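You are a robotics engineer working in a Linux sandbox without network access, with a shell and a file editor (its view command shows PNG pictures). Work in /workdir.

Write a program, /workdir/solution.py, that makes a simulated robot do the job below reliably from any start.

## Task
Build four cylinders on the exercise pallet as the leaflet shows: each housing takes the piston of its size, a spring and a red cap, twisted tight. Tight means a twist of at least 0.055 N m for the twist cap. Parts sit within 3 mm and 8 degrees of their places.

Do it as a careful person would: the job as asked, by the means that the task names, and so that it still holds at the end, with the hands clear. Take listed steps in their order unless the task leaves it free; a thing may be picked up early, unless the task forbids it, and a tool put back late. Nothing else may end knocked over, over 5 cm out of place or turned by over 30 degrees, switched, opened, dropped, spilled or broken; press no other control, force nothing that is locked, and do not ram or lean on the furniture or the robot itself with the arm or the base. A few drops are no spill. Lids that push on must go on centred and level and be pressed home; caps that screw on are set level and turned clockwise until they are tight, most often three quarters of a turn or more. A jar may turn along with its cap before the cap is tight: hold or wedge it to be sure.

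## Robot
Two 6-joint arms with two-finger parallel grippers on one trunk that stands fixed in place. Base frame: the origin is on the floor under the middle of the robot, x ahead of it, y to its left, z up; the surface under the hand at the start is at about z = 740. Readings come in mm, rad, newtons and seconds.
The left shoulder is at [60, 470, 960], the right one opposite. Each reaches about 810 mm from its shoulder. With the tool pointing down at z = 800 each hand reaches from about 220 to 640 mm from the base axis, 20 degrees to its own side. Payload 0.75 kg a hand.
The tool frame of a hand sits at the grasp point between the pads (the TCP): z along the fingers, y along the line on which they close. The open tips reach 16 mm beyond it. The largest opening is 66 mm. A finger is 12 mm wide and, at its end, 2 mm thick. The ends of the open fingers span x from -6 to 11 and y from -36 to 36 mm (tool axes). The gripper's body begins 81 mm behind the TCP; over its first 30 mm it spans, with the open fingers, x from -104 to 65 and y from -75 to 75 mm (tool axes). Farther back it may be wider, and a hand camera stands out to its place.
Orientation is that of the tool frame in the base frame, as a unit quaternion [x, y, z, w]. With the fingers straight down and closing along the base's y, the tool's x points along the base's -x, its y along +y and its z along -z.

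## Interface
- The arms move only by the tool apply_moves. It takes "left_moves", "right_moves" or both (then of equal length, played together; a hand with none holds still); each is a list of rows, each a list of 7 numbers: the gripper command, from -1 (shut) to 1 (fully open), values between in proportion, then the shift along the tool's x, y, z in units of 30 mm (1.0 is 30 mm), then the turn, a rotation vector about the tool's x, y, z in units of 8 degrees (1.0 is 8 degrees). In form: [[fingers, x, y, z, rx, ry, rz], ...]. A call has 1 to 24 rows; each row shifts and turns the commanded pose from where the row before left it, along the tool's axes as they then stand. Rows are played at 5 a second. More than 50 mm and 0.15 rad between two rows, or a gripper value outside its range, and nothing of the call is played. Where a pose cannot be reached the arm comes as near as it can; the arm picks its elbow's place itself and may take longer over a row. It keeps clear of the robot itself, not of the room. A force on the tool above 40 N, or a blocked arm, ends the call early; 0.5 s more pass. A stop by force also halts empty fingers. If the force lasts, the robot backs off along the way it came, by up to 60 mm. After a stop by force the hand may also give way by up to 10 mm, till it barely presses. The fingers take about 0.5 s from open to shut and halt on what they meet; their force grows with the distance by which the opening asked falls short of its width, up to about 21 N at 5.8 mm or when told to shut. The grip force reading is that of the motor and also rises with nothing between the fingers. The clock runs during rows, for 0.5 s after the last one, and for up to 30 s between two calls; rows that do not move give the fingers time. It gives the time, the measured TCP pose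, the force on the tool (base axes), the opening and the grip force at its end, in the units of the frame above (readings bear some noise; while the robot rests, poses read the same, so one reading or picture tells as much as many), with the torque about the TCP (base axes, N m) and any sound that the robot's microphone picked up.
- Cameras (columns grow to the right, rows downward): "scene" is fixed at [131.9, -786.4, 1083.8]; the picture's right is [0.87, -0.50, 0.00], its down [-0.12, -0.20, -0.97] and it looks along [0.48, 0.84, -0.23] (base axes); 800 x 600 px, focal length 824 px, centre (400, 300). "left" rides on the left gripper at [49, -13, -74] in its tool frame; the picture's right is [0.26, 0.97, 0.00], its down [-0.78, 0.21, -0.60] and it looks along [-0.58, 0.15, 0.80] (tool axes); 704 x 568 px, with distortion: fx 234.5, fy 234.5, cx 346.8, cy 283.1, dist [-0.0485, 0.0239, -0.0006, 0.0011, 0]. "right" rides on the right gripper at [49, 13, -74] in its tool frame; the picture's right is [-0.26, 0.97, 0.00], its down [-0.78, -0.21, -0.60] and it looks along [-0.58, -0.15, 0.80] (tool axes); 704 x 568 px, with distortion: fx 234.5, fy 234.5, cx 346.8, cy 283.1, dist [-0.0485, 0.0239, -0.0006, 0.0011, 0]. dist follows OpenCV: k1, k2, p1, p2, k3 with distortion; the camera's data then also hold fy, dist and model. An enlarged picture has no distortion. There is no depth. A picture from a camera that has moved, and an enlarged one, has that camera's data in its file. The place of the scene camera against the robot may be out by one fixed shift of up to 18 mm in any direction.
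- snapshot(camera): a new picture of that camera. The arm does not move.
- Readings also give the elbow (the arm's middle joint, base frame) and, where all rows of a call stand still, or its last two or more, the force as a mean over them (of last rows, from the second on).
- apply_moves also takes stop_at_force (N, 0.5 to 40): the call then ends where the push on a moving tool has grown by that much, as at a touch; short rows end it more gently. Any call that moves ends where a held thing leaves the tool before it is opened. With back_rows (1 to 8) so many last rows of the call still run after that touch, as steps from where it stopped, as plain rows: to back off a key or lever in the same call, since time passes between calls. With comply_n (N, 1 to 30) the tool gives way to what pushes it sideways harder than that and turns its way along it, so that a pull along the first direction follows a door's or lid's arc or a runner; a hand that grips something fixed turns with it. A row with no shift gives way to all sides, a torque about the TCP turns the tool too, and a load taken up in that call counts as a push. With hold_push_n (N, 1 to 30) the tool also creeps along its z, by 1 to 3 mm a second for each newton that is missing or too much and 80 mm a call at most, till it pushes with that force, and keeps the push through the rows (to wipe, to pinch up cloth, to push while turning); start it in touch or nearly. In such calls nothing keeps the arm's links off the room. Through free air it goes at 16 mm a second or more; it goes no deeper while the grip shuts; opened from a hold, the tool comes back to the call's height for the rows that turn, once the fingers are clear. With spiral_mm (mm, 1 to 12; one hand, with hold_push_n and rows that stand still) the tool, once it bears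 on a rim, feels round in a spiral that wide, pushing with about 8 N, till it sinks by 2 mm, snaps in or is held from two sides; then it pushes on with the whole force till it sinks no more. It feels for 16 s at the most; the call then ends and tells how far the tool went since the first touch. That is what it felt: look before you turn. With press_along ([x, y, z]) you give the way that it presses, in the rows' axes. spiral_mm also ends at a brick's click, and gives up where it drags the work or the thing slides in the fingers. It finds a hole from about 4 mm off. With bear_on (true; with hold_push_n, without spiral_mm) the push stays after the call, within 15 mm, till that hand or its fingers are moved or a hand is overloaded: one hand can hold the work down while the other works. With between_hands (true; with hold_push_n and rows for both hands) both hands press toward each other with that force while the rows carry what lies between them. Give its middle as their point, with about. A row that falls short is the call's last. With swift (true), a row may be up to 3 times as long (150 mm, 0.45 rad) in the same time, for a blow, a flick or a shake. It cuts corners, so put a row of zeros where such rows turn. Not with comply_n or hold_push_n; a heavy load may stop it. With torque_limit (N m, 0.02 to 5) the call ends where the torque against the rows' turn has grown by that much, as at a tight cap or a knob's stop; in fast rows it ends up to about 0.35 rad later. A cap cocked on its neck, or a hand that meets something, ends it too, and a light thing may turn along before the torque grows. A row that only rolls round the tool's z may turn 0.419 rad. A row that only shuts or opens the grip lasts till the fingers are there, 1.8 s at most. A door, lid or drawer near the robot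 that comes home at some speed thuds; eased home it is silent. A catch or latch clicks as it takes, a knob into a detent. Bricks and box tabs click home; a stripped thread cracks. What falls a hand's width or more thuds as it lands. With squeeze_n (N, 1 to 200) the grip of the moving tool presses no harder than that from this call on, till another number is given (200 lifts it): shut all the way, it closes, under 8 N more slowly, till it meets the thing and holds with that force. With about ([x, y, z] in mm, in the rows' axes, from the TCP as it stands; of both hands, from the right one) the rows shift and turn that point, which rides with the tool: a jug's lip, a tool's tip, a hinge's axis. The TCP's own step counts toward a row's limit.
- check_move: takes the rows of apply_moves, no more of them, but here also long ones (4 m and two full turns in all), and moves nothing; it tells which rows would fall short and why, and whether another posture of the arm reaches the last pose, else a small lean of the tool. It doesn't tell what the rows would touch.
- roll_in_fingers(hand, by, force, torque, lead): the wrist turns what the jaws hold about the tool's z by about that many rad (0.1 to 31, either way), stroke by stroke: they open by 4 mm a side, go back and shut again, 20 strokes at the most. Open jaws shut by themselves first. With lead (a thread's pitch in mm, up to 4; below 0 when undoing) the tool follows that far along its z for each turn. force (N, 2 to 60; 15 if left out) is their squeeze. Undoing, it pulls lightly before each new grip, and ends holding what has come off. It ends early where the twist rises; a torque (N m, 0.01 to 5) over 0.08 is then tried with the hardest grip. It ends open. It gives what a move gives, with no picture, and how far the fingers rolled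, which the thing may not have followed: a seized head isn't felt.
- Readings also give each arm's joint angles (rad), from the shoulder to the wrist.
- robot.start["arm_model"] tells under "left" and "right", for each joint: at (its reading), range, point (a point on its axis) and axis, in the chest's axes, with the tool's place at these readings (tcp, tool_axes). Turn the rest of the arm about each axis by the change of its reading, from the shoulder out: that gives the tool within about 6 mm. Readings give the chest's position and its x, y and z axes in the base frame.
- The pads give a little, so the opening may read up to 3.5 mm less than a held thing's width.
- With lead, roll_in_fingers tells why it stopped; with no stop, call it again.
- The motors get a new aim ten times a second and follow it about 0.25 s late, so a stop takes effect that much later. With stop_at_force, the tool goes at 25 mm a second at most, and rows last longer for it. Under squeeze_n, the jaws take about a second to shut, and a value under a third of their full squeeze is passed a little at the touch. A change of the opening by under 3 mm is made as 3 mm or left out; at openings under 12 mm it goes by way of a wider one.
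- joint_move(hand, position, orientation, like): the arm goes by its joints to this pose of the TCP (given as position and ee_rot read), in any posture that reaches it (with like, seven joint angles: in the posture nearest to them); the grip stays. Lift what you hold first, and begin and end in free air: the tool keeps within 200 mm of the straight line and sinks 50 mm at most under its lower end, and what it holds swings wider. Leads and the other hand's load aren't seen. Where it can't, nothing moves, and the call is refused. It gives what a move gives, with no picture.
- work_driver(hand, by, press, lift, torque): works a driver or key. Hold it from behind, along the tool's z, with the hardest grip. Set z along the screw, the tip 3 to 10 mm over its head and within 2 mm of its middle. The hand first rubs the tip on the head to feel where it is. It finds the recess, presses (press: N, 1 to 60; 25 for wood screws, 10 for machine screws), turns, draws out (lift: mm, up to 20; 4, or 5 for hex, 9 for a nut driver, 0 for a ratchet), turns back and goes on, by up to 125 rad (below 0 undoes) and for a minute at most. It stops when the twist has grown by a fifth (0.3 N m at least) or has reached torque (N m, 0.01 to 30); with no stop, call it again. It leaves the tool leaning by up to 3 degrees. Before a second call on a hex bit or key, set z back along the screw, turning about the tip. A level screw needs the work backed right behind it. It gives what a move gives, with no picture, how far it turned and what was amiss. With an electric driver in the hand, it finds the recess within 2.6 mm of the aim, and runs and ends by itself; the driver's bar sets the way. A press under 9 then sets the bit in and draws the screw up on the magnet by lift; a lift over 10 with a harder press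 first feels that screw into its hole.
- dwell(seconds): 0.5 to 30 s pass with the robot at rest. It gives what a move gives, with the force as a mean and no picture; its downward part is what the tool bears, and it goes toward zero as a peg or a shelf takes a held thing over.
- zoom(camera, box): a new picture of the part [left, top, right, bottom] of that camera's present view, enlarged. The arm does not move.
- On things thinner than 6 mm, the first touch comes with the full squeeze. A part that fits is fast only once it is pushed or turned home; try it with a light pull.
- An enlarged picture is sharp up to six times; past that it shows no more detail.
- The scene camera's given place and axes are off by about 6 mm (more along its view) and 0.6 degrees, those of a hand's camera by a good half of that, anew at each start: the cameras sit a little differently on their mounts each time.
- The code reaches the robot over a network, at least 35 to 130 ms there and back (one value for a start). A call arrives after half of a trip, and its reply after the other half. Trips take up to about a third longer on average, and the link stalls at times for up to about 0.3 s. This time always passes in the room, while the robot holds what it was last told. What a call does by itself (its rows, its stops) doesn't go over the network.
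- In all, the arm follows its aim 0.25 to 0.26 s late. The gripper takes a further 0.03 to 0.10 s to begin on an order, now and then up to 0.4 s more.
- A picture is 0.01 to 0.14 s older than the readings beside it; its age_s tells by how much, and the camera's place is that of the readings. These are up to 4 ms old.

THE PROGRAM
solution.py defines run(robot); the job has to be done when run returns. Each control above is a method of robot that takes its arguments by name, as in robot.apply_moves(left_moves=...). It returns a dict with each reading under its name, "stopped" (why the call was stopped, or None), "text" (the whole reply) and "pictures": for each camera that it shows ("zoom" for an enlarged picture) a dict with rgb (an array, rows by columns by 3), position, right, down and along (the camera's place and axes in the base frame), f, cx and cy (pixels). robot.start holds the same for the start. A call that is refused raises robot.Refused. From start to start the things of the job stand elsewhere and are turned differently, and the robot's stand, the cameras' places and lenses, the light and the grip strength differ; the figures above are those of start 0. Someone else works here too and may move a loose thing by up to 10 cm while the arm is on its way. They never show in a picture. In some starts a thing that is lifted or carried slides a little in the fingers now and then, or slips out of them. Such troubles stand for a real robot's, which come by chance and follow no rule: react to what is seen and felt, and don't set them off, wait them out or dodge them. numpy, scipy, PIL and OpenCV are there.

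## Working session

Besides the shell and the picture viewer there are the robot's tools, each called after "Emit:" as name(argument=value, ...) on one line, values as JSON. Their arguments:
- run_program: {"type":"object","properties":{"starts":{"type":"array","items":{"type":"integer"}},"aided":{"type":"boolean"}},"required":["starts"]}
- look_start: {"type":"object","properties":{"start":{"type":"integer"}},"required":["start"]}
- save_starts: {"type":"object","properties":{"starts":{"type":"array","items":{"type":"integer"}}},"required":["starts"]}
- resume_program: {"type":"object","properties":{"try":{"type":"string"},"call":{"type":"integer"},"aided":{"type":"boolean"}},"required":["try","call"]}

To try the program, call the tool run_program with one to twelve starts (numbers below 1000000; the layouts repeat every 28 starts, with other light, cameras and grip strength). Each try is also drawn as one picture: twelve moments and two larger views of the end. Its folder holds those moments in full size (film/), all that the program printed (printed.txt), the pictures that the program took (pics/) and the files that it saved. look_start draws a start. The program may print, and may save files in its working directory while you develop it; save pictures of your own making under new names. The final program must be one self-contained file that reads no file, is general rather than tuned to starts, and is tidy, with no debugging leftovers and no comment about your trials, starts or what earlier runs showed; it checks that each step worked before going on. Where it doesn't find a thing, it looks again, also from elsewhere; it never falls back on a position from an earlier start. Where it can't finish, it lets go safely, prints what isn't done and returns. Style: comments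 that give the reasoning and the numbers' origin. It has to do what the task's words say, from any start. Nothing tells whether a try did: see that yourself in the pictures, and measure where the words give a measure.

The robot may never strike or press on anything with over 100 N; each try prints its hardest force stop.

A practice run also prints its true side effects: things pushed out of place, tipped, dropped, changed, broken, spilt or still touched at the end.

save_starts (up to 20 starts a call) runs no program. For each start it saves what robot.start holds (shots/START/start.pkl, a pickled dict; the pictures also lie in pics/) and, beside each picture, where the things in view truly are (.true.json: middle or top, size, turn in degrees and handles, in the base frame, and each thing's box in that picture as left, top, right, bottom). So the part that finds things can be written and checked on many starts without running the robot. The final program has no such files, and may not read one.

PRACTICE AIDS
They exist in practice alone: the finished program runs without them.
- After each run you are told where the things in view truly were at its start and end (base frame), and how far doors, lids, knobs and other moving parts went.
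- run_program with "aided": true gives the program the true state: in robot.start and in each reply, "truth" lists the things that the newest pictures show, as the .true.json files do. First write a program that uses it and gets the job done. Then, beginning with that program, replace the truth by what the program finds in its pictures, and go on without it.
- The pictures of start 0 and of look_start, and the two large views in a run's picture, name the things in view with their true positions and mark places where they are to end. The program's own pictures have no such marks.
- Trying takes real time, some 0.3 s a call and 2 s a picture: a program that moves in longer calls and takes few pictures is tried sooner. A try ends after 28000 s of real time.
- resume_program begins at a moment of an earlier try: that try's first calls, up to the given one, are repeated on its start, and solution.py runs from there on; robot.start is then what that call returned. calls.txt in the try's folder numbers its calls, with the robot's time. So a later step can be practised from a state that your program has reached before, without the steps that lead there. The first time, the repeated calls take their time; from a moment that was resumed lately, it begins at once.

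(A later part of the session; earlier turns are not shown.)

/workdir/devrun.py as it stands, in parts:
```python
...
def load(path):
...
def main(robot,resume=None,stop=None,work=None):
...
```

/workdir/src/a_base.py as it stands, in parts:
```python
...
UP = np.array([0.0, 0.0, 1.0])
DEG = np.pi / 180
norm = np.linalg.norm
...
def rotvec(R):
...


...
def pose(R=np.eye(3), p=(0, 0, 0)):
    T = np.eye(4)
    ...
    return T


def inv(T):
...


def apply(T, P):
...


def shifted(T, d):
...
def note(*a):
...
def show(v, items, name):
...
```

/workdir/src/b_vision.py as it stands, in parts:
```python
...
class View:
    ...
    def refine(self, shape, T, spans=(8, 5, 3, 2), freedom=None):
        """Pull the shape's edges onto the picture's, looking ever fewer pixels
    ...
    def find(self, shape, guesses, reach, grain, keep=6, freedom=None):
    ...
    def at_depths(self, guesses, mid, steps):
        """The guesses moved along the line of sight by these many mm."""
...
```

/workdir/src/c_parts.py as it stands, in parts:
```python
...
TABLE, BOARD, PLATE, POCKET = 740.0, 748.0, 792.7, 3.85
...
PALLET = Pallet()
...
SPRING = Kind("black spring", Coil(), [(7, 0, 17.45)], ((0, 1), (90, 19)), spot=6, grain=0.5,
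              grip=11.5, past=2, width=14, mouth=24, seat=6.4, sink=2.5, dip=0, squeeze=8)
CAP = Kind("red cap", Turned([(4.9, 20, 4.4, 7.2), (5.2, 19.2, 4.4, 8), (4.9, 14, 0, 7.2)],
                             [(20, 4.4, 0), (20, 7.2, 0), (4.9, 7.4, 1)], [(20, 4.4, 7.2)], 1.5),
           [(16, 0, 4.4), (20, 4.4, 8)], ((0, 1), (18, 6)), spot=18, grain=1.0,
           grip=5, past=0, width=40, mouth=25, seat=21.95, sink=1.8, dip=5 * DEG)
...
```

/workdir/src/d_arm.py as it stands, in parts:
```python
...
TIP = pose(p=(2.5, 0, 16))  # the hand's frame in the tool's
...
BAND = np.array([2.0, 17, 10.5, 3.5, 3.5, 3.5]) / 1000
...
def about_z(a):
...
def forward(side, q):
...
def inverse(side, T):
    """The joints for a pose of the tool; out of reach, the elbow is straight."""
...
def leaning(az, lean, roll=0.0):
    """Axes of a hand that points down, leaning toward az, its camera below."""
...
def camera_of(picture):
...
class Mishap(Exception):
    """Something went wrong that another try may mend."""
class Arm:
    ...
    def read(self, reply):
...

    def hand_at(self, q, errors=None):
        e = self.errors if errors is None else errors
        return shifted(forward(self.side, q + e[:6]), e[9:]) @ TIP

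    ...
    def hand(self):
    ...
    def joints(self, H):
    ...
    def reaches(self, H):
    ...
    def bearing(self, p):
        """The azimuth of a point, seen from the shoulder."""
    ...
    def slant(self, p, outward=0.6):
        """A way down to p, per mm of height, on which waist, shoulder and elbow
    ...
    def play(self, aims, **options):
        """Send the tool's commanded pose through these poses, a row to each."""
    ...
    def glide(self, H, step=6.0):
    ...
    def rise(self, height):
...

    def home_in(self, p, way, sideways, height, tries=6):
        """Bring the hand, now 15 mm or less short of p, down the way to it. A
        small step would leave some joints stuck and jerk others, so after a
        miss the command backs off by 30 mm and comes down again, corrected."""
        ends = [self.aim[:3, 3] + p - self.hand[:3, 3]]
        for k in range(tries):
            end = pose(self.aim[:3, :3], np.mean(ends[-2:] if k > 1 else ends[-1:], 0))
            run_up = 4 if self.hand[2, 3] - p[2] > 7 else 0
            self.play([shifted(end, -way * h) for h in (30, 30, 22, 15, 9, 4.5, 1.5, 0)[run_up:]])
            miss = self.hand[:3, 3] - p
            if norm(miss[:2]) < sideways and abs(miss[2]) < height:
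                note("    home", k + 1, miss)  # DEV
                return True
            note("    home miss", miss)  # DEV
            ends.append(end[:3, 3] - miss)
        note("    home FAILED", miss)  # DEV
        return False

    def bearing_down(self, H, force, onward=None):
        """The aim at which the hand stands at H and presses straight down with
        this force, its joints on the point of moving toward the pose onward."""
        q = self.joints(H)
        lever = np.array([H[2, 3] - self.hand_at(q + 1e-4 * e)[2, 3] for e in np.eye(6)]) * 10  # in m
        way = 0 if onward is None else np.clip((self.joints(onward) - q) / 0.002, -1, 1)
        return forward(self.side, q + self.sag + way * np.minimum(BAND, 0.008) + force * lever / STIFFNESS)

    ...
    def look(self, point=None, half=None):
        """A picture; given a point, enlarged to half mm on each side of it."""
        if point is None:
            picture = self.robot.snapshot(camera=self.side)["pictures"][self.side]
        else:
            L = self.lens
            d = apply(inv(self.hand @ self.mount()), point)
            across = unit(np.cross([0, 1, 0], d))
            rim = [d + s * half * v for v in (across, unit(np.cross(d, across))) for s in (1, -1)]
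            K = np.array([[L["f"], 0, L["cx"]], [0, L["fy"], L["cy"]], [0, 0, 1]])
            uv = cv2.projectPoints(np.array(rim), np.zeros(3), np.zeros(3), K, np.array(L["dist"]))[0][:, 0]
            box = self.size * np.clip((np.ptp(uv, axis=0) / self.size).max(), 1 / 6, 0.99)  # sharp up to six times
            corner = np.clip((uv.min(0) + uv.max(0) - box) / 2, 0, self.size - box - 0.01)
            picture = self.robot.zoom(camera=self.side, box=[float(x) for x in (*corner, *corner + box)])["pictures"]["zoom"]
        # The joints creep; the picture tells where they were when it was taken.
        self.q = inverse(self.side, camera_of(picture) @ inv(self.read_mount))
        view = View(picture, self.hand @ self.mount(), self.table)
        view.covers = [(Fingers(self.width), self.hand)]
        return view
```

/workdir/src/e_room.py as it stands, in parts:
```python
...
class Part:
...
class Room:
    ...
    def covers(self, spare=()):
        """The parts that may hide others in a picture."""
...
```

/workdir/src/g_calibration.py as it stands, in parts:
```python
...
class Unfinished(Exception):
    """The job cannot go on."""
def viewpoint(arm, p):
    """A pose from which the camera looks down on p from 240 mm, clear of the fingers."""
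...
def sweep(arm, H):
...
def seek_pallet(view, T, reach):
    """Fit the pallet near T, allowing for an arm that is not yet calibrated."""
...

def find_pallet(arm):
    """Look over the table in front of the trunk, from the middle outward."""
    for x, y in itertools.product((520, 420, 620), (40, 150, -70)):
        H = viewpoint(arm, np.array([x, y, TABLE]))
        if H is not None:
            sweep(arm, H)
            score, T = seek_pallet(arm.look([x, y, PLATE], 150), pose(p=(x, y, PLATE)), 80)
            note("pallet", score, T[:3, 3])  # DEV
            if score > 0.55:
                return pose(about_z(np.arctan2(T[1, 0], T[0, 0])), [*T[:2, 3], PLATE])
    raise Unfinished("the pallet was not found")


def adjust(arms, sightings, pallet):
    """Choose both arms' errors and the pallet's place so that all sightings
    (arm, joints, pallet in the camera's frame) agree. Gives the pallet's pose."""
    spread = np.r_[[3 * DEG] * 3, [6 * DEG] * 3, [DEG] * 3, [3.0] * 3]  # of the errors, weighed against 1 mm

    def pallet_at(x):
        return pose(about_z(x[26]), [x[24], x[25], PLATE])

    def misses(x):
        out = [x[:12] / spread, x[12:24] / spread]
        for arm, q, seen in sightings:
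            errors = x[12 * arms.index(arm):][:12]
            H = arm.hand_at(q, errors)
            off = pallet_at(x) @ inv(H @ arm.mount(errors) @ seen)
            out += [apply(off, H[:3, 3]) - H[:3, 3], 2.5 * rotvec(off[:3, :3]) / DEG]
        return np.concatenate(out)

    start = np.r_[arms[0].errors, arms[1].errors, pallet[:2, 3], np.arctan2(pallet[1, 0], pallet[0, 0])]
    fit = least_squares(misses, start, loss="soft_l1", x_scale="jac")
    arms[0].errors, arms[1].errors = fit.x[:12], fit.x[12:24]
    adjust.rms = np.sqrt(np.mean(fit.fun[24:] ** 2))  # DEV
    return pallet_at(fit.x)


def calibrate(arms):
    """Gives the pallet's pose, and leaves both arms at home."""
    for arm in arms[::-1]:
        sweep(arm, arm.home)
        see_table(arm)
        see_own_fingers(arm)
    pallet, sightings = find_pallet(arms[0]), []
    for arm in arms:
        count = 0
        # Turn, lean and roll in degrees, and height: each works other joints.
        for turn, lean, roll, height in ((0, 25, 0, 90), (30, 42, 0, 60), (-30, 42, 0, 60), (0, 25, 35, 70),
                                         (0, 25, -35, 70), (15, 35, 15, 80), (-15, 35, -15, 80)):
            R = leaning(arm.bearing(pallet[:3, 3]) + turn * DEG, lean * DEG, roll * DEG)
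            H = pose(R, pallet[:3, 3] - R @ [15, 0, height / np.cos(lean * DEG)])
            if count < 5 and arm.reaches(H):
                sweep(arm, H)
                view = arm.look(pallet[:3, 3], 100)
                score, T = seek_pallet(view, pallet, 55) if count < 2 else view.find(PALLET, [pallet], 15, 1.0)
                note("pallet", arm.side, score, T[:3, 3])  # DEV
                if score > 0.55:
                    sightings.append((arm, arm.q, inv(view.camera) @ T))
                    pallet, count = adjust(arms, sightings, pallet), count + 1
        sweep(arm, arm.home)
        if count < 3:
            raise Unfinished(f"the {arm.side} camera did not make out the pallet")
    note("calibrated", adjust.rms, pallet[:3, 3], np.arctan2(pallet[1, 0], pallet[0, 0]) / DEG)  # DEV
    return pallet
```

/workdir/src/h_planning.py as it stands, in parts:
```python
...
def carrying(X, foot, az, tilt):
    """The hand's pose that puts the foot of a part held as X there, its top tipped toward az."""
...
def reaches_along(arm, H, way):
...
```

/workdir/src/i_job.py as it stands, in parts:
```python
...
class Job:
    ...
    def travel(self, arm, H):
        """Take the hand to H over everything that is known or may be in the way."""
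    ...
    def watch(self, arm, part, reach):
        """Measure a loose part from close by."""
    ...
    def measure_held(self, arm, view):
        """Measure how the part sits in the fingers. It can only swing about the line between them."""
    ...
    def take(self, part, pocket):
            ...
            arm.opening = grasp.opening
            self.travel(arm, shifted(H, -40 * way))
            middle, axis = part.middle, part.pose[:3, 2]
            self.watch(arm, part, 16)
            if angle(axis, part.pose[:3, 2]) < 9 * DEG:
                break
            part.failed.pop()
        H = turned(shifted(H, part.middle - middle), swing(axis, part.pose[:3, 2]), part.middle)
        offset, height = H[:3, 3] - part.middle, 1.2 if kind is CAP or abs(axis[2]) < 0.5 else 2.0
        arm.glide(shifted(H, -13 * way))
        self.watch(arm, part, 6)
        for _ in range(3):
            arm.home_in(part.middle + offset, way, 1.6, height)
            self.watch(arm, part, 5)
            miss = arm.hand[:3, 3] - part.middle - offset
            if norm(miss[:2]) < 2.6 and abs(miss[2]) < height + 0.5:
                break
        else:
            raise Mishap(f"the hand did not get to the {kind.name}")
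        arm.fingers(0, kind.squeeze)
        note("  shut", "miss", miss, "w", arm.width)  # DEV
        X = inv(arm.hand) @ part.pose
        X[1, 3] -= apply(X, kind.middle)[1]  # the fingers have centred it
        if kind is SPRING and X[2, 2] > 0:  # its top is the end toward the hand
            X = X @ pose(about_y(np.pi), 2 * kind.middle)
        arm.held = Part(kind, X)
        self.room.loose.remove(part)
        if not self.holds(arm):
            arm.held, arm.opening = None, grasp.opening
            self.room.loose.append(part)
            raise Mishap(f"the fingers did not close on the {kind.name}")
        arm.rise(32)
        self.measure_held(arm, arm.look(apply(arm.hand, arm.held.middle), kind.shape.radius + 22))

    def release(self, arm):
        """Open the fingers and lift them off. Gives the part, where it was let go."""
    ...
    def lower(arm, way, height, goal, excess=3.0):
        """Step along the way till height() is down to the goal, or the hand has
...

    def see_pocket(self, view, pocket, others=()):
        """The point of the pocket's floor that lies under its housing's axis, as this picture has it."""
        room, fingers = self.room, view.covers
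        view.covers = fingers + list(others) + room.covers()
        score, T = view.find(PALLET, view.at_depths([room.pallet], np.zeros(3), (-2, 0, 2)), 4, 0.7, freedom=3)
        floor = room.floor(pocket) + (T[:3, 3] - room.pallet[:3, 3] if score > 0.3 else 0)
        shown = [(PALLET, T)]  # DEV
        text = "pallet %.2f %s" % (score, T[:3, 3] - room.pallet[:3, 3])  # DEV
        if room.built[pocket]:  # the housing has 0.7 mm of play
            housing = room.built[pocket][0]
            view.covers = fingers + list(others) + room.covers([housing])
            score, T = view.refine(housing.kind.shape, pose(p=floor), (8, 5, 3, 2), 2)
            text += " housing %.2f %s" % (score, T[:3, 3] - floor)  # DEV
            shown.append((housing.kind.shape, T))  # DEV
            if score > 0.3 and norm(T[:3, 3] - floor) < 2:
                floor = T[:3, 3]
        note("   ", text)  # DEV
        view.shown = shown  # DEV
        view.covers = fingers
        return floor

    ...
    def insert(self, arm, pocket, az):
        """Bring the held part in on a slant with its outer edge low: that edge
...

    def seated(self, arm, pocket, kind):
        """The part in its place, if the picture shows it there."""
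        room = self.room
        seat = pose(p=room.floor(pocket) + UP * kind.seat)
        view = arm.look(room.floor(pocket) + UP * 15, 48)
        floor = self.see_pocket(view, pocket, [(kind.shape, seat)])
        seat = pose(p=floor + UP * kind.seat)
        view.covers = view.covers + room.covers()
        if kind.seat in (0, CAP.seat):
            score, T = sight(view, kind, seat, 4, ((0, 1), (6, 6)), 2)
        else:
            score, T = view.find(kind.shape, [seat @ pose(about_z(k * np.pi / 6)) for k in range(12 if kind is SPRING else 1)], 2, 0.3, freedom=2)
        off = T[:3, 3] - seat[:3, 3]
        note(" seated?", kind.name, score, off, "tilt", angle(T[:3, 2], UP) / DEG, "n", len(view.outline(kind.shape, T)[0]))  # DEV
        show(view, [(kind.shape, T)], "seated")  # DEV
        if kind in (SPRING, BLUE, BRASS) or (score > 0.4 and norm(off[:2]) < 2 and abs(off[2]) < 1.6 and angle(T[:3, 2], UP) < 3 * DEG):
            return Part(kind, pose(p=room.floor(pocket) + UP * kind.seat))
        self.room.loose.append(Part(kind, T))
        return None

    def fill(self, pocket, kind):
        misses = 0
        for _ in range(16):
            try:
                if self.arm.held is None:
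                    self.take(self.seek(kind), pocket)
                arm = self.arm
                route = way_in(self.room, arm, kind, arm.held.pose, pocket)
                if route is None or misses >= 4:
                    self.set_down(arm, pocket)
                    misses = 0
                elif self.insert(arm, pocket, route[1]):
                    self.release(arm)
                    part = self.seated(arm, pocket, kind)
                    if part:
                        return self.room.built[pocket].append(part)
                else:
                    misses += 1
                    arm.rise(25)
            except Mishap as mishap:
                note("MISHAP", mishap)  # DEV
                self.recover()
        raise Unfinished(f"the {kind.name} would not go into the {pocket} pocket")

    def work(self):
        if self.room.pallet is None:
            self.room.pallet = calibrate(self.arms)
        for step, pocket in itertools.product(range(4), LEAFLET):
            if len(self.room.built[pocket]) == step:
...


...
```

View /workdir/v/o.png

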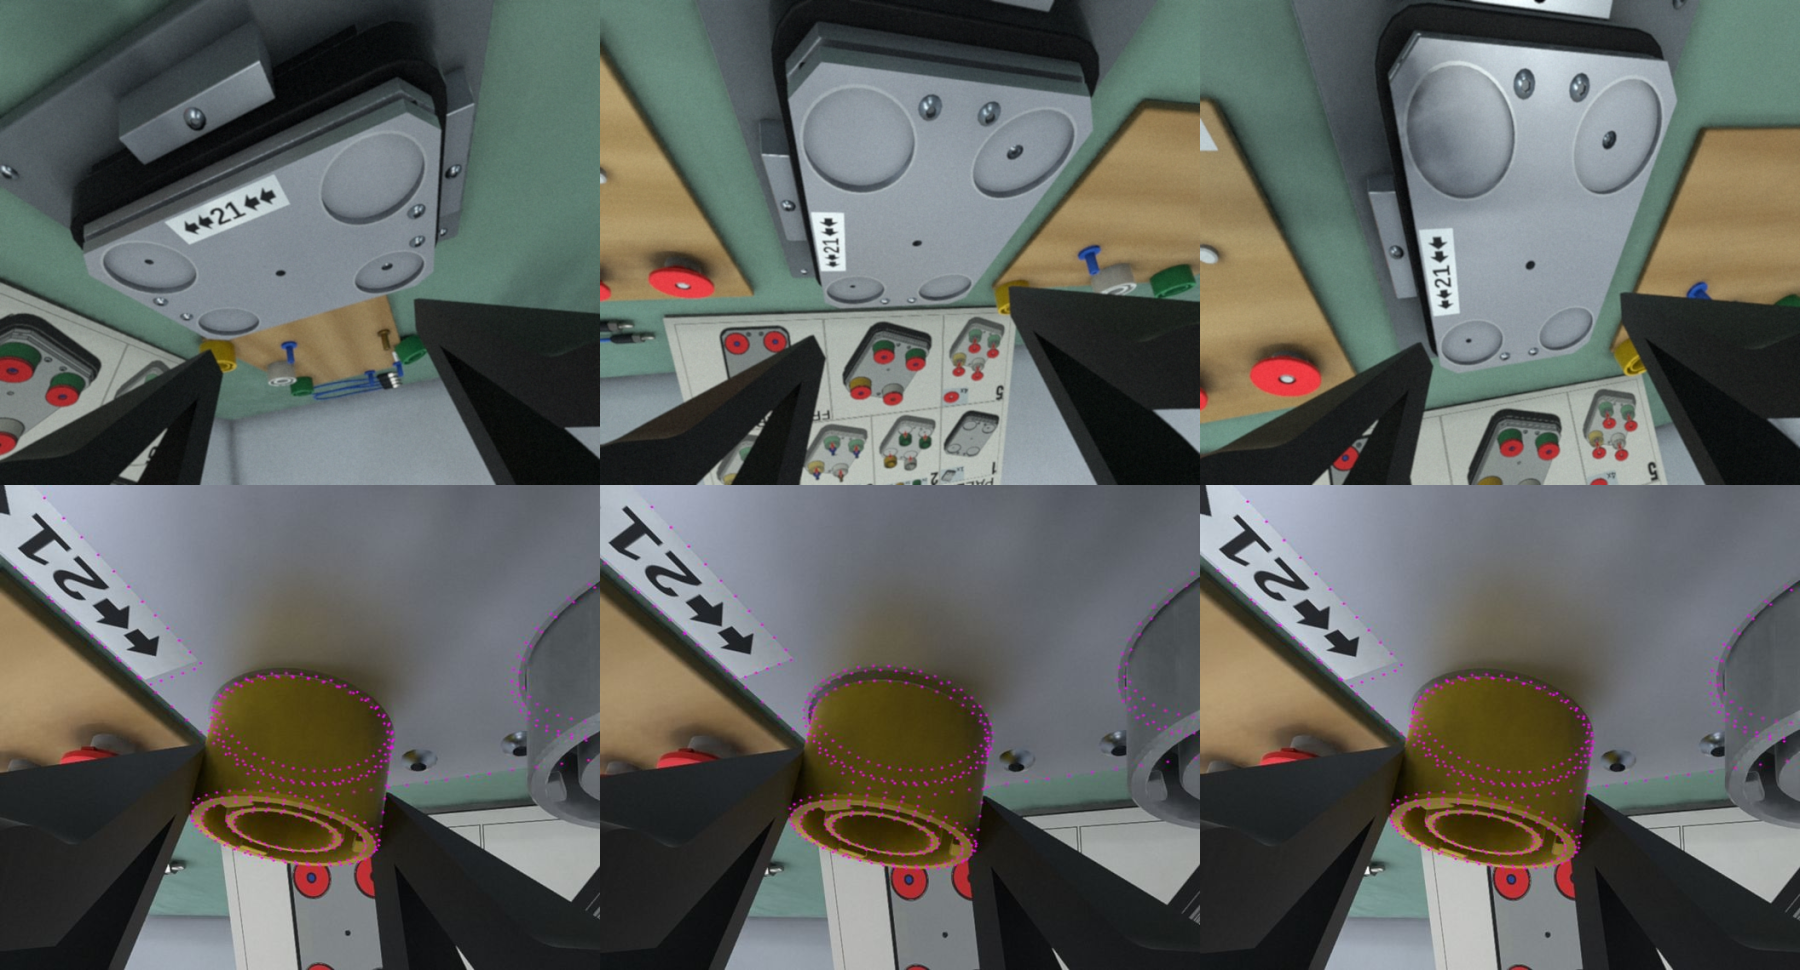

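```bash
cd /workdir && cat runs/036_start3/log.txt | cut -c1-900
```

```text
#39   travel left [555.4  11.4 858.9] lift 0 rows 15 q [-0.8  0.8  1.   0.   0.6  0. ]
#42     home 1 [ 0.5 -1.2 -0.2]
#42 reply [-1.3  3.8 -5.1  3.  -2.3 -2. ] [568.8, 4.3, 846.3] [568.2   4.4 845.2] 72.00
#43 look [  0.7 -11.4  19.9  -0.8 -11.1   2.8] [-0.4  0.2  0.8]
#44 look [  0.9 -11.1  19.3  -1.  -10.9   2.9] [-0.3  0.2  0.8]
#45 rest [ 0.   0.  -3.  -1.5  0.   0. ] 75.10
#46     home 1 [-0.5  0.6  0. ]
#46 reply [  0.2  -8.2  18.9  -0.  -17.3   2.5] [567.2, 6.3, 845.1] [567.2   6.3 845.4] 77.30
#47 look [ 0.5 -9.8 19.7  0.8 -9.3  0.2] [-1.8  2.4 -0.2]
#48 look [ 0.7 -9.1 18.5  0.6 -8.7  0.4] [-1.6  2.4 -0.2]
#49 rest [ 0.  0. -3.  0.  0.  0.] 80.40
#50     home 1 [-0.3  0.7 -1.4]
#50 reply [  0.2  -5.2  17.4   1.5 -17.3   1. ] [567.6, 6.4, 844.0] [567.3   6.4 844. ] 82.60
#51 look [  0.7  -9.6  19.6  -1.1 -10.9   2.5] [-1.5  2.3 -1.5]
#52 look [  0.8  -9.3  19.   -1.1 -10.7   2.5] [-1.4  2.3 -1.5]
#53 rest [ 0.   1.5 -3.  -1.5  0.   0. ] 85.60
#53 [('apply_moves', 16, 2.4508841037750244, 0), ('apply_moves', 5, 1.4089608192443848, 0), ('apply_moves', 4, 0.9218199253082275, 0), ('zoom', 0, 1.1876163482666016, 1), ('zoom', 0, 1.5881597995758057, 1), ('apply_moves', 1, 1.0633630752563477, 0), ('apply_moves', 8, 1.7894961833953857, 0), ('zoom', 0, 1.0478603839874268, 1), ('zoom', 0, 1.8747763633728027, 1), ('apply_moves', 1, 0.9275484085083008, 0), ('apply_moves', 8, 1.6168665885925293, 0), ('zoom', 0, 1.0828642845153809, 1), ('zoom', 0, 1.676818609237671, 1), ('apply_moves', 1, 0.95487380027771, 0)]
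#53 apply_moves 8 rows 44 time 11.13
#53 zoom 6 rows 0 time 8.46
#53 cpu 0.49
```

```bash
cd /workdir && grep -n "mount\|def read" -A1 old/src/d_arm.py | head -60; cat runs/036_start3/pics/*zoom.json | head -c 900; echo; cat shots/3/pics/000_left.json; python3 - <<'E'
import sys; sys.path.insert(0,'src')
from d_arm import *
import pickle
from types import SimpleNamespace as NS
np.set_printoptions(precision=2)
for s in range(8):
    st=pickle.load(open(f'shots/{s}/start.pkl','rb'))
    for side in ('left','right'):
        a=Arm(NS(start=st),side); T=pose(Rotation.from_quat(st[side+'_ee_rot']).as_matrix(),st[side+'_position']); F=forward(side,a.q)
        print(s,side,a.read_mount[:3,3],(inv(T)@camera_of(a.lens))[:3,3],(inv(F)@T)[:3,3],rotvec((inv(F)@T)[:3,:3])*1e3,st['chest position'])
E
```

```text
58:        self.read_mount = inv(forward(side, self.q)) @ camera_of(self.lens)
59:        self.given_mount = inv(TIP) @ self.read_mount
60-        self.aim, self.opening = forward(side, self.q), 66.0
--
66:    def read(self, reply):
67-        s = -1 if self.side == "left" else 1
--
78:    def mount(self, errors=None):
79:        return pose(rot((self.errors if errors is None else errors)[6:9])) @ self.given_mount
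80-
--
157:        camera = self.hand @ self.mount()
158-        if point is None:
--
172:        q = inverse(self.side, camera_of(picture) @ inv(self.read_mount))
173:        view = View(picture, self.hand_at(q) @ self.mount())
174-        view.q, view.hand = q, self.hand_at(q)
{"position": [500.6, 55.5, 875.1], "right": [0.5412, 0.833, -0.1154], "down": [0.298, -0.0616, 0.9525], "along": [0.7863, -0.5499, -0.2817], "f": 562.2, "cx": 352.3, "cy": 407.7, "age_s": 0.04}{"position": [500.7, 55.5, 875.1], "right": [0.5411, 0.833, -0.1155], "down": [0.298, -0.0614, 0.9525], "along": [0.7864, -0.5499, -0.2816], "f": 571.9, "cx": 356.4, "cy": 410.9, "age_s": 0.023}{"position": [499.2, 57.7, 874.1], "right": [0.5411, 0.8329, -0.1156], "down": [0.2983, -0.0617, 0.9525], "along": [0.7862, -0.5499, -0.282], "f": 572.6, "cx": 359.1, "cy": 406.0, "age_s": 0.028}{"position": [499.4, 57.7, 874.1], "right": [0.541, 0.833, -0.1157], "down": [0.2984, -0.0615, 0.9525], "along": [0.7863, -0.5498, -0.2819], "f": 584.9, "cx": 365.5, "cy": 400.5, "age_s": 0.045}{"position": [499.5, 57.6, 872.8], "right": [0.5415, 0.8328, -0.1155], "down": [0.2982, -0.0618, 0.9525], "along": [0.7861, 
{"position": [348.6, 236.7, 1113.2], "right": [-0.2548, 0.9669, 0.0109], "down": [0.7823, 0.1995, 0.59], "along": [0.5683, 0.1588, -0.8073], "f": 234.5, "cx": 346.8, "cy": 283.1, "fy": 234.5, "dist": [-0.0485, 0.0239, -0.0006, 0.0011, 0], "model": "radial", "age_s": 0.017}0 left [ 48.72 -11.22 -73.95] [ 48.47 -10.96 -73.84] [ 0.34 -0.17 -0.07] [-0.76  0.95 -1.  ] [0.1, 0.0, 959.8]
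0 right [ 49.12  12.58 -74.72] [ 48.99  12.4  -74.42] [-0.07  0.15 -0.43] [ 0.   -2.75  0.55] [0.1, 0.0, 959.8]
1 left [ 49.62 -15.07 -74.13] [ 49.16 -14.96 -73.97] [ 0.45 -0.17 -0.15] [ 0.42 -0.02  0.5 ] [0.0, -0.0, 959.9]
1 right [ 47.64  13.07 -74.8 ] [ 47.47  13.24 -74.91] [ 0.06 -0.27  0.03] [-0.34 -1.87  2.51] [0.0, -0.0, 959.9]
2 left [ 49.72 -11.26 -73.62] [ 49.79 -11.2  -73.9 ] [-0.16 -0.09  0.23] [ 0.59 -1.21 -0.29] [0.1, -0.0, 960.0]
2 right [ 48.6   12.22 -74.48] [ 48.97  12.24 -74.79] [-0.47 -0.08  0.24] [ 0.64 -1.25  0.28] [0.1, -0.0, 960.0]
3 left [ 47.56 -10.83 -73.2 ] [ 47.6  -10.84 -73.99] [-0.09 -0.04  0.77] [ 1.1  -0.78 -0.5 ] [0.2, -0.0, 960.0]
3 right [ 49.6   12.97 -74.9 ] [ 49.72  12.99 -75.16] [-0.12 -0.07  0.25] [ 1.7   0.23 -1.49] [0.2, -0.0, 960.0]
4 left [ 49.77 -14.87 -74.22] [ 49.68 -14.95 -73.7 ] [-0.   -0.19 -0.53] [ 3.04 -1.18  0.88] [-0.0, -0.0, 960.1]
4 right [ 47.36  12.62 -75.41] [ 47.4   12.79 -75.09] [-0.22 -0.01 -0.41] [-2.34 -2.41  0.37] [-0.0, -0.0, 960.1]
5 left [ 47.17 -14.78 -73.6 ] [ 47.46 -14.4  -74.25] [-0.39 -0.25  0.57] [-2.06 -1.12  0.48] [-0.1, -0.0, 959.9]
5 right [ 48.23  13.84 -74.13] [ 48.09  13.54 -74.72] [0.04 0.3  0.53] [ 0.49 -1.07 -0.85] [-0.1, -0.0, 959.9]
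6 left [ 49.58 -11.17 -74.39] [ 49.12 -11.   -73.9 ] [ 0.22 -0.28 -0.63] [ 1.06 -3.16  0.67] [-0.1, -0.0, 959.9]
6 right [ 48.6   12.4  -75.28] [ 49.15  12.35 -74.69] [-0.75  0.13 -0.72] [-1.46 -2.88  0.51] [-0.1, -0.0, 959.9]
7 left [ 46.86 -13.71 -73.97] [ 46.84 -13.55 -73.87] [-0.15 -0.13 -0.22] [-0.03 -2.5  -0.77] [0.1, -0.0, 960.0]
7 right [ 48.46  13.72 -74.43] [ 48.54  13.74 -74.75] [-0.16  0.13  0.3 ] [-1.44 -0.76 -1.  ] [0.1, -0.0, 960.0]
```

```bash
cd /workdir && python3 - <<'E'
s=open('src/d_arm.py').read()
s=s.replace('''        self.read_mount = inv(forward(side, self.q)) @ camera_of(self.lens)
        self.given_mount = inv(TIP) @ self.read_mount
''','''        self.given_mount = inv(self.hand) @ camera_of(self.lens)
''')
i=s.index('    def read('); j=s.index('    def hand_at')
s=s[:i]+'''    def read(self, reply):
        """The joints are worked out from the tool's pose, which reads finer than they do."""
        R = Rotation.from_quat(reply[self.side + "_ee_rot"]).as_matrix()
        self.q = inverse(self.side, pose(R, reply[self.side + "_position"]))
        self.width = reply[self.side + "_width"]
        self.reply = reply

'''+s[j:]
s=s.replace('''        # The joints creep; the picture tells where they were when it was taken.
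        self.q = inverse(self.side, camera_of(picture) @ inv(self.read_mount))
''','')
i=s.index('    def home_in'); j=s.index('    def bearing_down')
s=s[:i]+'''    def home_in(self, H, way, sideways, height, tries=6):
        """Bring the hand down the way to H. A small correcting step would leave
        some joints stuck and jerk others, so after a miss it backs off and comes
        down again with its command corrected. True once it is within bounds."""
        p, ends = H[:3, 3], []
        if self.hand[2, 3] - p[2] > 10:
            self.glide(shifted(H, -10 * way))
        for _ in range(tries):
            ends.append(self.aim[:3, 3] + p - self.hand[:3, 3])
            end = pose(self.aim[:3, :3], np.mean(ends[-2:] if len(ends) > 2 else ends[-1:], 0))
            aims = [shifted(end, -way * h) for h in (14, 10, 6.5, 3.5, 1.2, 0)]
            if self.hand[2, 3] - p[2] > 6:
                aims = aims[2:]
            else:  # each joint's aim has to cross its band before the joint turns back
                now = inverse(self.side, self.aim)
                back = inverse(self.side, aims[0]) - now
                slack = np.clip(4 * back, -2 * BAND, 2 * BAND) - [0, 0.004, 0, 0, 0, 0]
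                aims = [forward(self.side, now + slack + back * t) for t in (0.3, 0.7, 1)] + aims
            self.play(aims)
            miss = self.hand[:3, 3] - p
            note("    home", miss @ about_z(self.bearing(p)))  # DEV
            if norm(miss[:2]) < sideways and abs(miss[2]) < height:
                return True
        return False

'''+s[j:]
open('src/d_arm.py','w').write(s)

s=open('src/g_calibration.py').read()
i=s.index('def find_pallet'); j=s.index('def adjust')
s=s[:i]+'''def find_pallet(arm):
    """Look down on the table in front of the trunk, from the middle outward.
    Gives the picture that shows the pallet, and its pose."""
    for x, y in itertools.product((520, 420, 620), (40, 150, -70)):
        H = viewpoint(arm, np.array([x, y, TABLE + 25]))
        if H is not None:
            sweep(arm, H)
            view = arm.look([x, y, PLATE], 150)
            score, T = seek_pallet(view, pose(p=(x, y, PLATE)), 80)
            note("pallet", score, T[:3, 3], rotvec(T[:3, :3]) / DEG)  # DEV
            if score > 0.55:
                return view, T
    raise Unfinished(f"the {arm.side} camera did not find the pallet")


'''+s[j:]
i=s.index('    pallet, sightings = find_pallet')
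s=s[:i]+'''    sightings = []
    for arm in arms:
        view, T = find_pallet(arm)
        sightings.append((arm, arm.q, inv(view.camera) @ T))
        pallet, count = adjust(arms, sightings, T), 0
        # Turn, lean and roll in degrees, and height: each works other joints.
        for turn, lean, roll, height in ((0, 25, 35, 70), (0, 25, -35, 70), (-30, 42, 0, 60), (30, 42, 0, 60),
                                         (0, 30, 0, 60), (15, 35, 15, 80), (-15, 35, -15, 80)):
            R = leaning(arm.bearing(pallet[:3, 3]) + turn * DEG, lean * DEG, roll * DEG)
            H = pose(R, pallet[:3, 3] - R @ [15, 0, height / np.cos(lean * DEG)])
            if count < 4 and arm.reaches(H):
                sweep(arm, H)
                view = arm.look(pallet[:3, 3], 100)
                score, T = view.find(PALLET, [pallet], 15, 1.0)
                if score < 0.65:
                    score, T = seek_pallet(view, pallet, 30)
                note("pallet", arm.side, score, T[:3, 3], rotvec(T[:3, :3]) / DEG)  # DEV
                if score > 0.55:
                    sightings.append((arm, arm.q, inv(view.camera) @ T))
                    pallet, count = adjust(arms, sightings, pallet), count + 1
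        if count < 3:
            raise Unfinished(f"the {arm.side} camera did not make out the pallet")
        if arm is arms[0]:
            sweep(arm, arm.home)
    note("calibrated", adjust.rms, pallet[:3, 3], np.arctan2(pallet[1, 0], pallet[0, 0]) / DEG, [a.errors[:9] / DEG for a in arms])  # DEV
    return pallet
'''
s=s.replace('"""Gives the pallet\'s pose, and leaves both arms at home."""','"""Gives the pallet\'s pose. The first arm ends at home, the second over the pallet."""')
s=s.replace('''    for arm in arms[::-1]:
        sweep(arm, arm.home)''','''    for arm in arms:
        sweep(arm, arm.home)''')
open('src/g_calibration.py','w').write(s)

s=open('src/i_job.py').read()
s=s.replace("calibrate(self.arms)","calibrate(self.arms[::-1])")
i=s.index('        offset, height = H[:3, 3] - part.middle'); j=s.index('        arm.fingers(0, kind.squeeze)')
s=s[:i]+'''        offset, height = H[:3, 3] - part.middle, 1.2 if kind is CAP or abs(axis[2]) < 0.5 else 2.0
        for _ in range(3):
            arm.home_in(pose(H[:3, :3], part.middle + offset), way, 2.0, height)
            self.watch(arm, part, 5)
            miss = arm.hand[:3, 3] - part.middle - offset
            if norm(miss[:2]) < 2.8 and abs(miss[2]) < height + 0.5:
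                break
        else:
            raise Mishap(f"the hand did not get to the {kind.name}")
'''+s[j:]
s=s.replace('''        arm.rise(32)
        self.measure_held(arm, arm.look(apply(arm.hand, arm.held.middle), kind.shape.radius + 22))
''','''        arm.rise(32)
''')
i=s.index('    def see_pocket'); j=s.index('    def seated')
s=s[:i]+'''    def see_pocket(self, view, pocket, floor, other, sure):
        """The point of the pocket's floor under its housing's axis, as this
        picture has it. The part other may hide some of it; if sure, floor is
        from a picture taken just before and needs only a small correction."""
        room, fingers, start = self.room, view.covers, floor
        bulks = [(part.kind.bulk, part.pose) for part in [other] + room.parts]
        view.covers = fingers + bulks
        T = shifted(room.pallet, floor - room.floor(pocket))
        if sure:
            score, T = view.refine(PALLET, T, (4, 3, 2), 3)
        else:
            score, T = view.find(PALLET, view.at_depths([T], np.zeros(3), (-2, 0, 2)), 4, 0.7, freedom=3)
        if score > 0.3:
            floor = room.floor(pocket) + T[:3, 3] - room.pallet[:3, 3]
        shown = [(PALLET, T)]  # DEV
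        text = "pallet %.2f %s" % (score, floor - start)  # DEV
        if room.built[pocket]:  # the housing has 0.7 mm of play in its pocket
            housing = room.built[pocket][0]
            view.covers = fingers + bulks[:1] + room.covers([housing])
            score, T = view.refine(housing.kind.shape, pose(p=floor), (6, 4, 3, 2), 2)
            text += " housing %.2f %s" % (score, T[:3, 3] - floor)  # DEV
            shown.append((housing.kind.shape, T))  # DEV
            if score > 0.3 and norm(T[:3, 3] - floor) < 2:
                floor = T[:3, 3]
        note("   ", text)  # DEV
        view.shown = shown  # DEV
        view.covers = fingers
        return floor

    def see_both(self, arm, pocket, floor, sure):
        """Measure the held part and its place in one picture, so that the arm's errors cancel."""
        view = arm.look((apply(arm.hand, arm.held.middle) + floor) / 2, 48 if sure else 66)
        fingers = view.covers
        view.covers = fingers + self.room.covers()
        self.measure_held(arm, view)
        view.covers = fingers
        held = Part(arm.held.kind, arm.hand @ arm.held.pose)
        floor = self.see_pocket(view, pocket, floor, held, sure)
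        show(view, view.shown + [(held.kind.shape, held.pose)], "both")  # DEV
        return floor

    def insert(self, arm, pocket, az):
        """Bring the held part in on a slant with its outer edge low: that edge
        goes in first, and the far wall then guides the rest. Gives the pocket's
        floor as last seen if the part is in, else None."""
        kind, floor = arm.held.kind, self.room.floor(pocket)
        way = arm.slant(floor)
        drop = kind.hull[0][0] * np.sin(kind.dip)  # of the outer edge below the foot's middle
        centred = kind.mouth - drop  # the foot's height as the inner edge goes in
        entry = UP * centred - way * (2 * drop + 1.4)
        if kind is SPRING:  # it has to pass over the rod first
            entry = UP * (kind.mouth + 5) - 0.8 * (way + UP)
        axes = about_z(az)  # DEV

        def foot():
            return (arm.hand @ arm.held.pose)[:3, 3] - floor

        self.travel(arm, carrying(arm.held.pose, floor + entry - 22 * way, az, kind.dip))
        floor = self.see_both(arm, pocket, floor, False)
        H = carrying(arm.held.pose, floor + entry, az, kind.dip)
        if not reaches_along(arm, H, way):
            return None  # the part has swung in the fingers
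        arm.home_in(H, way, 1.0, 1.2, point=arm.held.pose[:3, 3])
        note("  entry", (foot() - entry) @ axes, "tilt", (arm.hand @ arm.held.pose)[:2, 2] @ axes[:2, :2] / DEG)  # DEV
        if kind is not SPRING:
            self.lower(arm, way, lambda: foot()[2], centred)
        self.lower(arm, -UP + 0.3 * (way + UP), lambda: foot()[2], max(kind.mouth - kind.sink - 2, kind.seat + 0.2), 2.5)
        floor = self.see_both(arm, pocket, floor, True)
        note("  down", foot() @ axes, "sunk", kind.mouth - foot()[2], "tilt", (arm.hand @ arm.held.pose)[:2, 2] @ axes[:2, :2] / DEG)  # DEV
        return floor if kind.mouth - foot()[2] > kind.sink and norm(foot()[:2]) < 3.5 else None

'''+s[j:]
s=s.replace('''    def seated(self, arm, pocket, kind):''','''    def seated(self, arm, pocket, kind, floor):''')
s=s.replace('''        seat = pose(p=room.floor(pocket) + UP * kind.seat)
        view = arm.look(room.floor(pocket) + UP * 15, 48)
        floor = self.see_pocket(view, pocket, [(kind.shape, seat)])
''','''        view = arm.look(floor + UP * 15, 48)
        floor = self.see_pocket(view, pocket, floor, Part(kind, pose(p=floor + UP * kind.seat)), True)
''')
s=s.replace('''                elif self.insert(arm, pocket, route[1]):
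                    self.release(arm)
                    part = self.seated(arm, pocket, kind)
''','''                elif (floor := self.insert(arm, pocket, route[1])) is not None:
                    self.release(arm)
                    part = self.seated(arm, pocket, kind, floor)
''')
open('src/i_job.py','w').write(s)

s=open('src/d_arm.py').read()
s=s.replace("def home_in(self, H, way, sideways, height, tries=6):","def home_in(self, H, way, sideways, height, point=(0, 0, 0)):")
s=s.replace('''        p, ends = H[:3, 3], []
        if self.hand[2, 3] - p[2] > 10:
            self.glide(shifted(H, -10 * way))
        for _ in range(tries):
            ends.append(self.aim[:3, 3] + p - self.hand[:3, 3])
''','''        ends = []

        def missing():
            return apply(self.hand, point) - apply(H, point)

        if missing()[2] > 10:
            self.glide(shifted(H, -10 * way))
        for _ in range(7):
            ends.append(self.aim[:3, 3] - missing())
''').replace("            if self.hand[2, 3] - p[2] > 6:","            if missing()[2] > 6:").replace('''            miss = self.hand[:3, 3] - p
            note("    home", miss @ about_z(self.bearing(p)))  # DEV''','''            miss = missing()
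            note("    home", miss @ about_z(self.bearing(H[:3, 3])))  # DEV''')
s=s.replace('''"""Bring the hand down the way to H. A small''','''"""Bring a point of the hand down the way to where H has it. A small''')
open('src/d_arm.py','w').write(s)
E
cat > solution.py <<'E'
import sys; sys.path.insert(0,'/workdir')
import devrun
def run(robot): devrun.main(robot,stop='3')
E
python3 -c "import devrun"
```

```text
(no output)
```

Emit:
run_program(starts=[17])

```text
start 17: the program ran to its end; ended at 40 s after 32 calls; force stops 0; side effects: none; picture: runs/037_start17/film.png
truly, at the start (base frame, mm): narrow housing middle [634.0, 345.0, 760.0], turned -45.0 degrees; narrow piston middle [482.0, 318.0, 760.0], turned -82.0 degrees; piston spring middle [481.0, -115.0, 756.0], turned 17.0 degrees; wide housing middle [664.0, 236.0, 760.0], turned -171.0 degrees; wide piston middle [525.0, 482.0, 760.0], turned -93.0 degrees; piston spring middle [680.0, -275.0, 747.0], turned -90.0 degrees; wide housing middle [637.0, 436.0, 760.0], turned -42.0 degrees; wide piston middle [593.0, 280.0, 760.0], turned -134.0 degrees; piston spring middle [497.0, -209.0, 756.0], turned 129.0 degrees; wide housing middle [453.0, 386.0, 758.0], turned 128.0 degrees; wide piston middle [475.0, 466.0, 760.0], turned 62.0 degrees; piston spring middle [445.0, -297.0, 747.0], turned 91.0 degrees; twist cap middle [610.0, -76.0, 762.0], turned -90.0 degrees; twist cap middle [610.0, -145.0, 762.0], turned -65.0 degrees; twist cap middle [610.0, -215.0, 762.0], turned -40.0 degrees; twist cap middle [610.0, -285.0, 762.0], turned -15.0 degrees
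truly, at the end (base frame, mm): narrow housing middle [634.0, 345.0, 760.0], turned -45.0 degrees; narrow piston middle [482.0, 318.0, 760.0], turned -82.0 degrees; piston spring middle [481.0, -115.0, 756.0], turned 17.0 degrees; wide housing middle [664.0, 236.0, 760.0], turned -171.0 degrees; wide piston middle [525.0, 482.0, 760.0], turned -93.0 degrees; piston spring middle [680.0, -275.0, 747.0], turned -90.0 degrees; wide housing middle [637.0, 436.0, 760.0], turned -42.0 degrees; wide piston middle [593.0, 280.0, 760.0], turned -134.0 degrees; piston spring middle [497.0, -209.0, 756.0], turned 129.0 degrees; wide housing middle [453.0, 386.0, 758.0], turned 128.0 degrees; wide piston middle [475.0, 466.0, 760.0], turned 62.0 degrees; piston spring middle [445.0, -297.0, 747.0], turned 91.0 degrees; twist cap middle [610.0, -76.0, 762.0], turned -90.0 degrees; twist cap middle [610.0, -145.0, 762.0], turned -65.0 degrees; twist cap middle [610.0, -215.0, 762.0], turned -40.0 degrees; twist cap middle [610.0, -285.0, 762.0], turned -15.0 degrees
brate(self.arms[::-1])
                       ~~~~~~~~~^^^^^^^^^^^^^^^^^
  File "/workdir/src/g_calibration.py", line 103, in calibrate
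    view, T = find_pallet(arm)
              ~~~~~~~~~~~^^^^^
  File "/workdir/src/g_calibration.py", line 68, in find_pallet
    raise Unfinished(f"the {arm.side} camera did not find the pallet")
g_calibration.Unfinished: the right camera did not find the pallet

calls 32 real 38
```

```bash
cd /workdir; ls; wc -l src/*.py devrun.py; ls runs | tail -8; cat runs/037_start17/log.txt | tail -60
```

```text
__pycache__
cal.py
dev.py
devrun.py
exp.py
kin_t.py
lst.py
montage.py
off.pkl
old
pics
runs
shots
solution.py
src
start0
t1.py
t10.py
t11.py
t12.py
t13.py
t14.py
t15.py
t16.py
t17.py
t18.py
t19.py
t2.py
t20.py
t21.py
t22.py
t3.py
t30.py
t31.py
t32.py
t33.py
t34.py
t35.py
t4.py
t5.py
t6.py
t7.py
t8.py
t9.py
v
vis.py
vt.py
  104 src/a_base.py
  278 src/b_vision.py
   93 src/c_parts.py
  222 src/d_arm.py
   91 src/e_room.py
   80 src/f_finding.py
  126 src/g_calibration.py
  134 src/h_planning.py
  384 src/i_job.py
   51 devrun.py
 1563 total
034_start3
034_start5
034_start6
034_start9
035_start17
035_start3
036_start3
037_start17
#4 fingers right 0.88 [-0.5  0.4  3.2]
#6 fingers right 0.83 [-0.1  0.5  2.2]
#11 fingers left 0.91 [1.7 0.4 4. ]
#13 fingers left 0.92 [1.9 0.3 3.8]
#16 pallet 0.46 [514.5  84.2 802.9] [ 0.2  1.7 -1.5]
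#18 pallet 0.29 [518.6 154.7 795.9] [ 1.2  1.8 -1.1]
#20 pallet 0.23 [511.9  10.  804.1] [  1.8  -4.7 -12.4]
#22 pallet 0.28 [480.1  41.5 860. ] [-0.7  0.8 -1.5]
#24 pallet 0.20 [497.7 119.8 851.2] [-7.2  0.1 -0.9]
#26 pallet 0.16 [481.8 -85.6 830.4] [ 19.7 -13.4  -9. ]
#28 pallet 0.22 [617.4  77.6 819.6] [-0.5 -9.3  2.7]
#30 pallet 0.22 [628.3 137.2 810.9] [-2.6 -3.6 -6.6]
#32 pallet 0.22 [648.7 -74.8 871.6] [-6.7 -0.   7.5]
#32 Traceback (most recent call last):
  File "/workdir/devrun.py", line 45, in main
    (work or Job.work)(job); print('DONE')
    ~~~~~~~~~~~~~~~~~~^^^^^
  File "/workdir/src/i_job.py", line 370, in work
    self.room.pallet = calibrate(self.arms[::-1])
                       ~~~~~~~~~^^^^^^^^^^^^^^^^^
  File "/workdir/src/g_calibration.py", line 103, in calibrate
    view, T = find_pallet(arm)
              ~~~~~~~~~~~^^^^^
  File "/workdir/src/g_calibration.py", line 68, in find_pallet
    raise Unfinished(f"the {arm.side} camera did not find the pallet")
g_calibration.Unfinished: the right camera did not find the pallet

#32 snapshot 2 rows 0 time 1.98
#32 apply_moves 17 rows 115 time 20.61
#32 zoom 13 rows 0 time 10.81
#32 cpu 5.21
```

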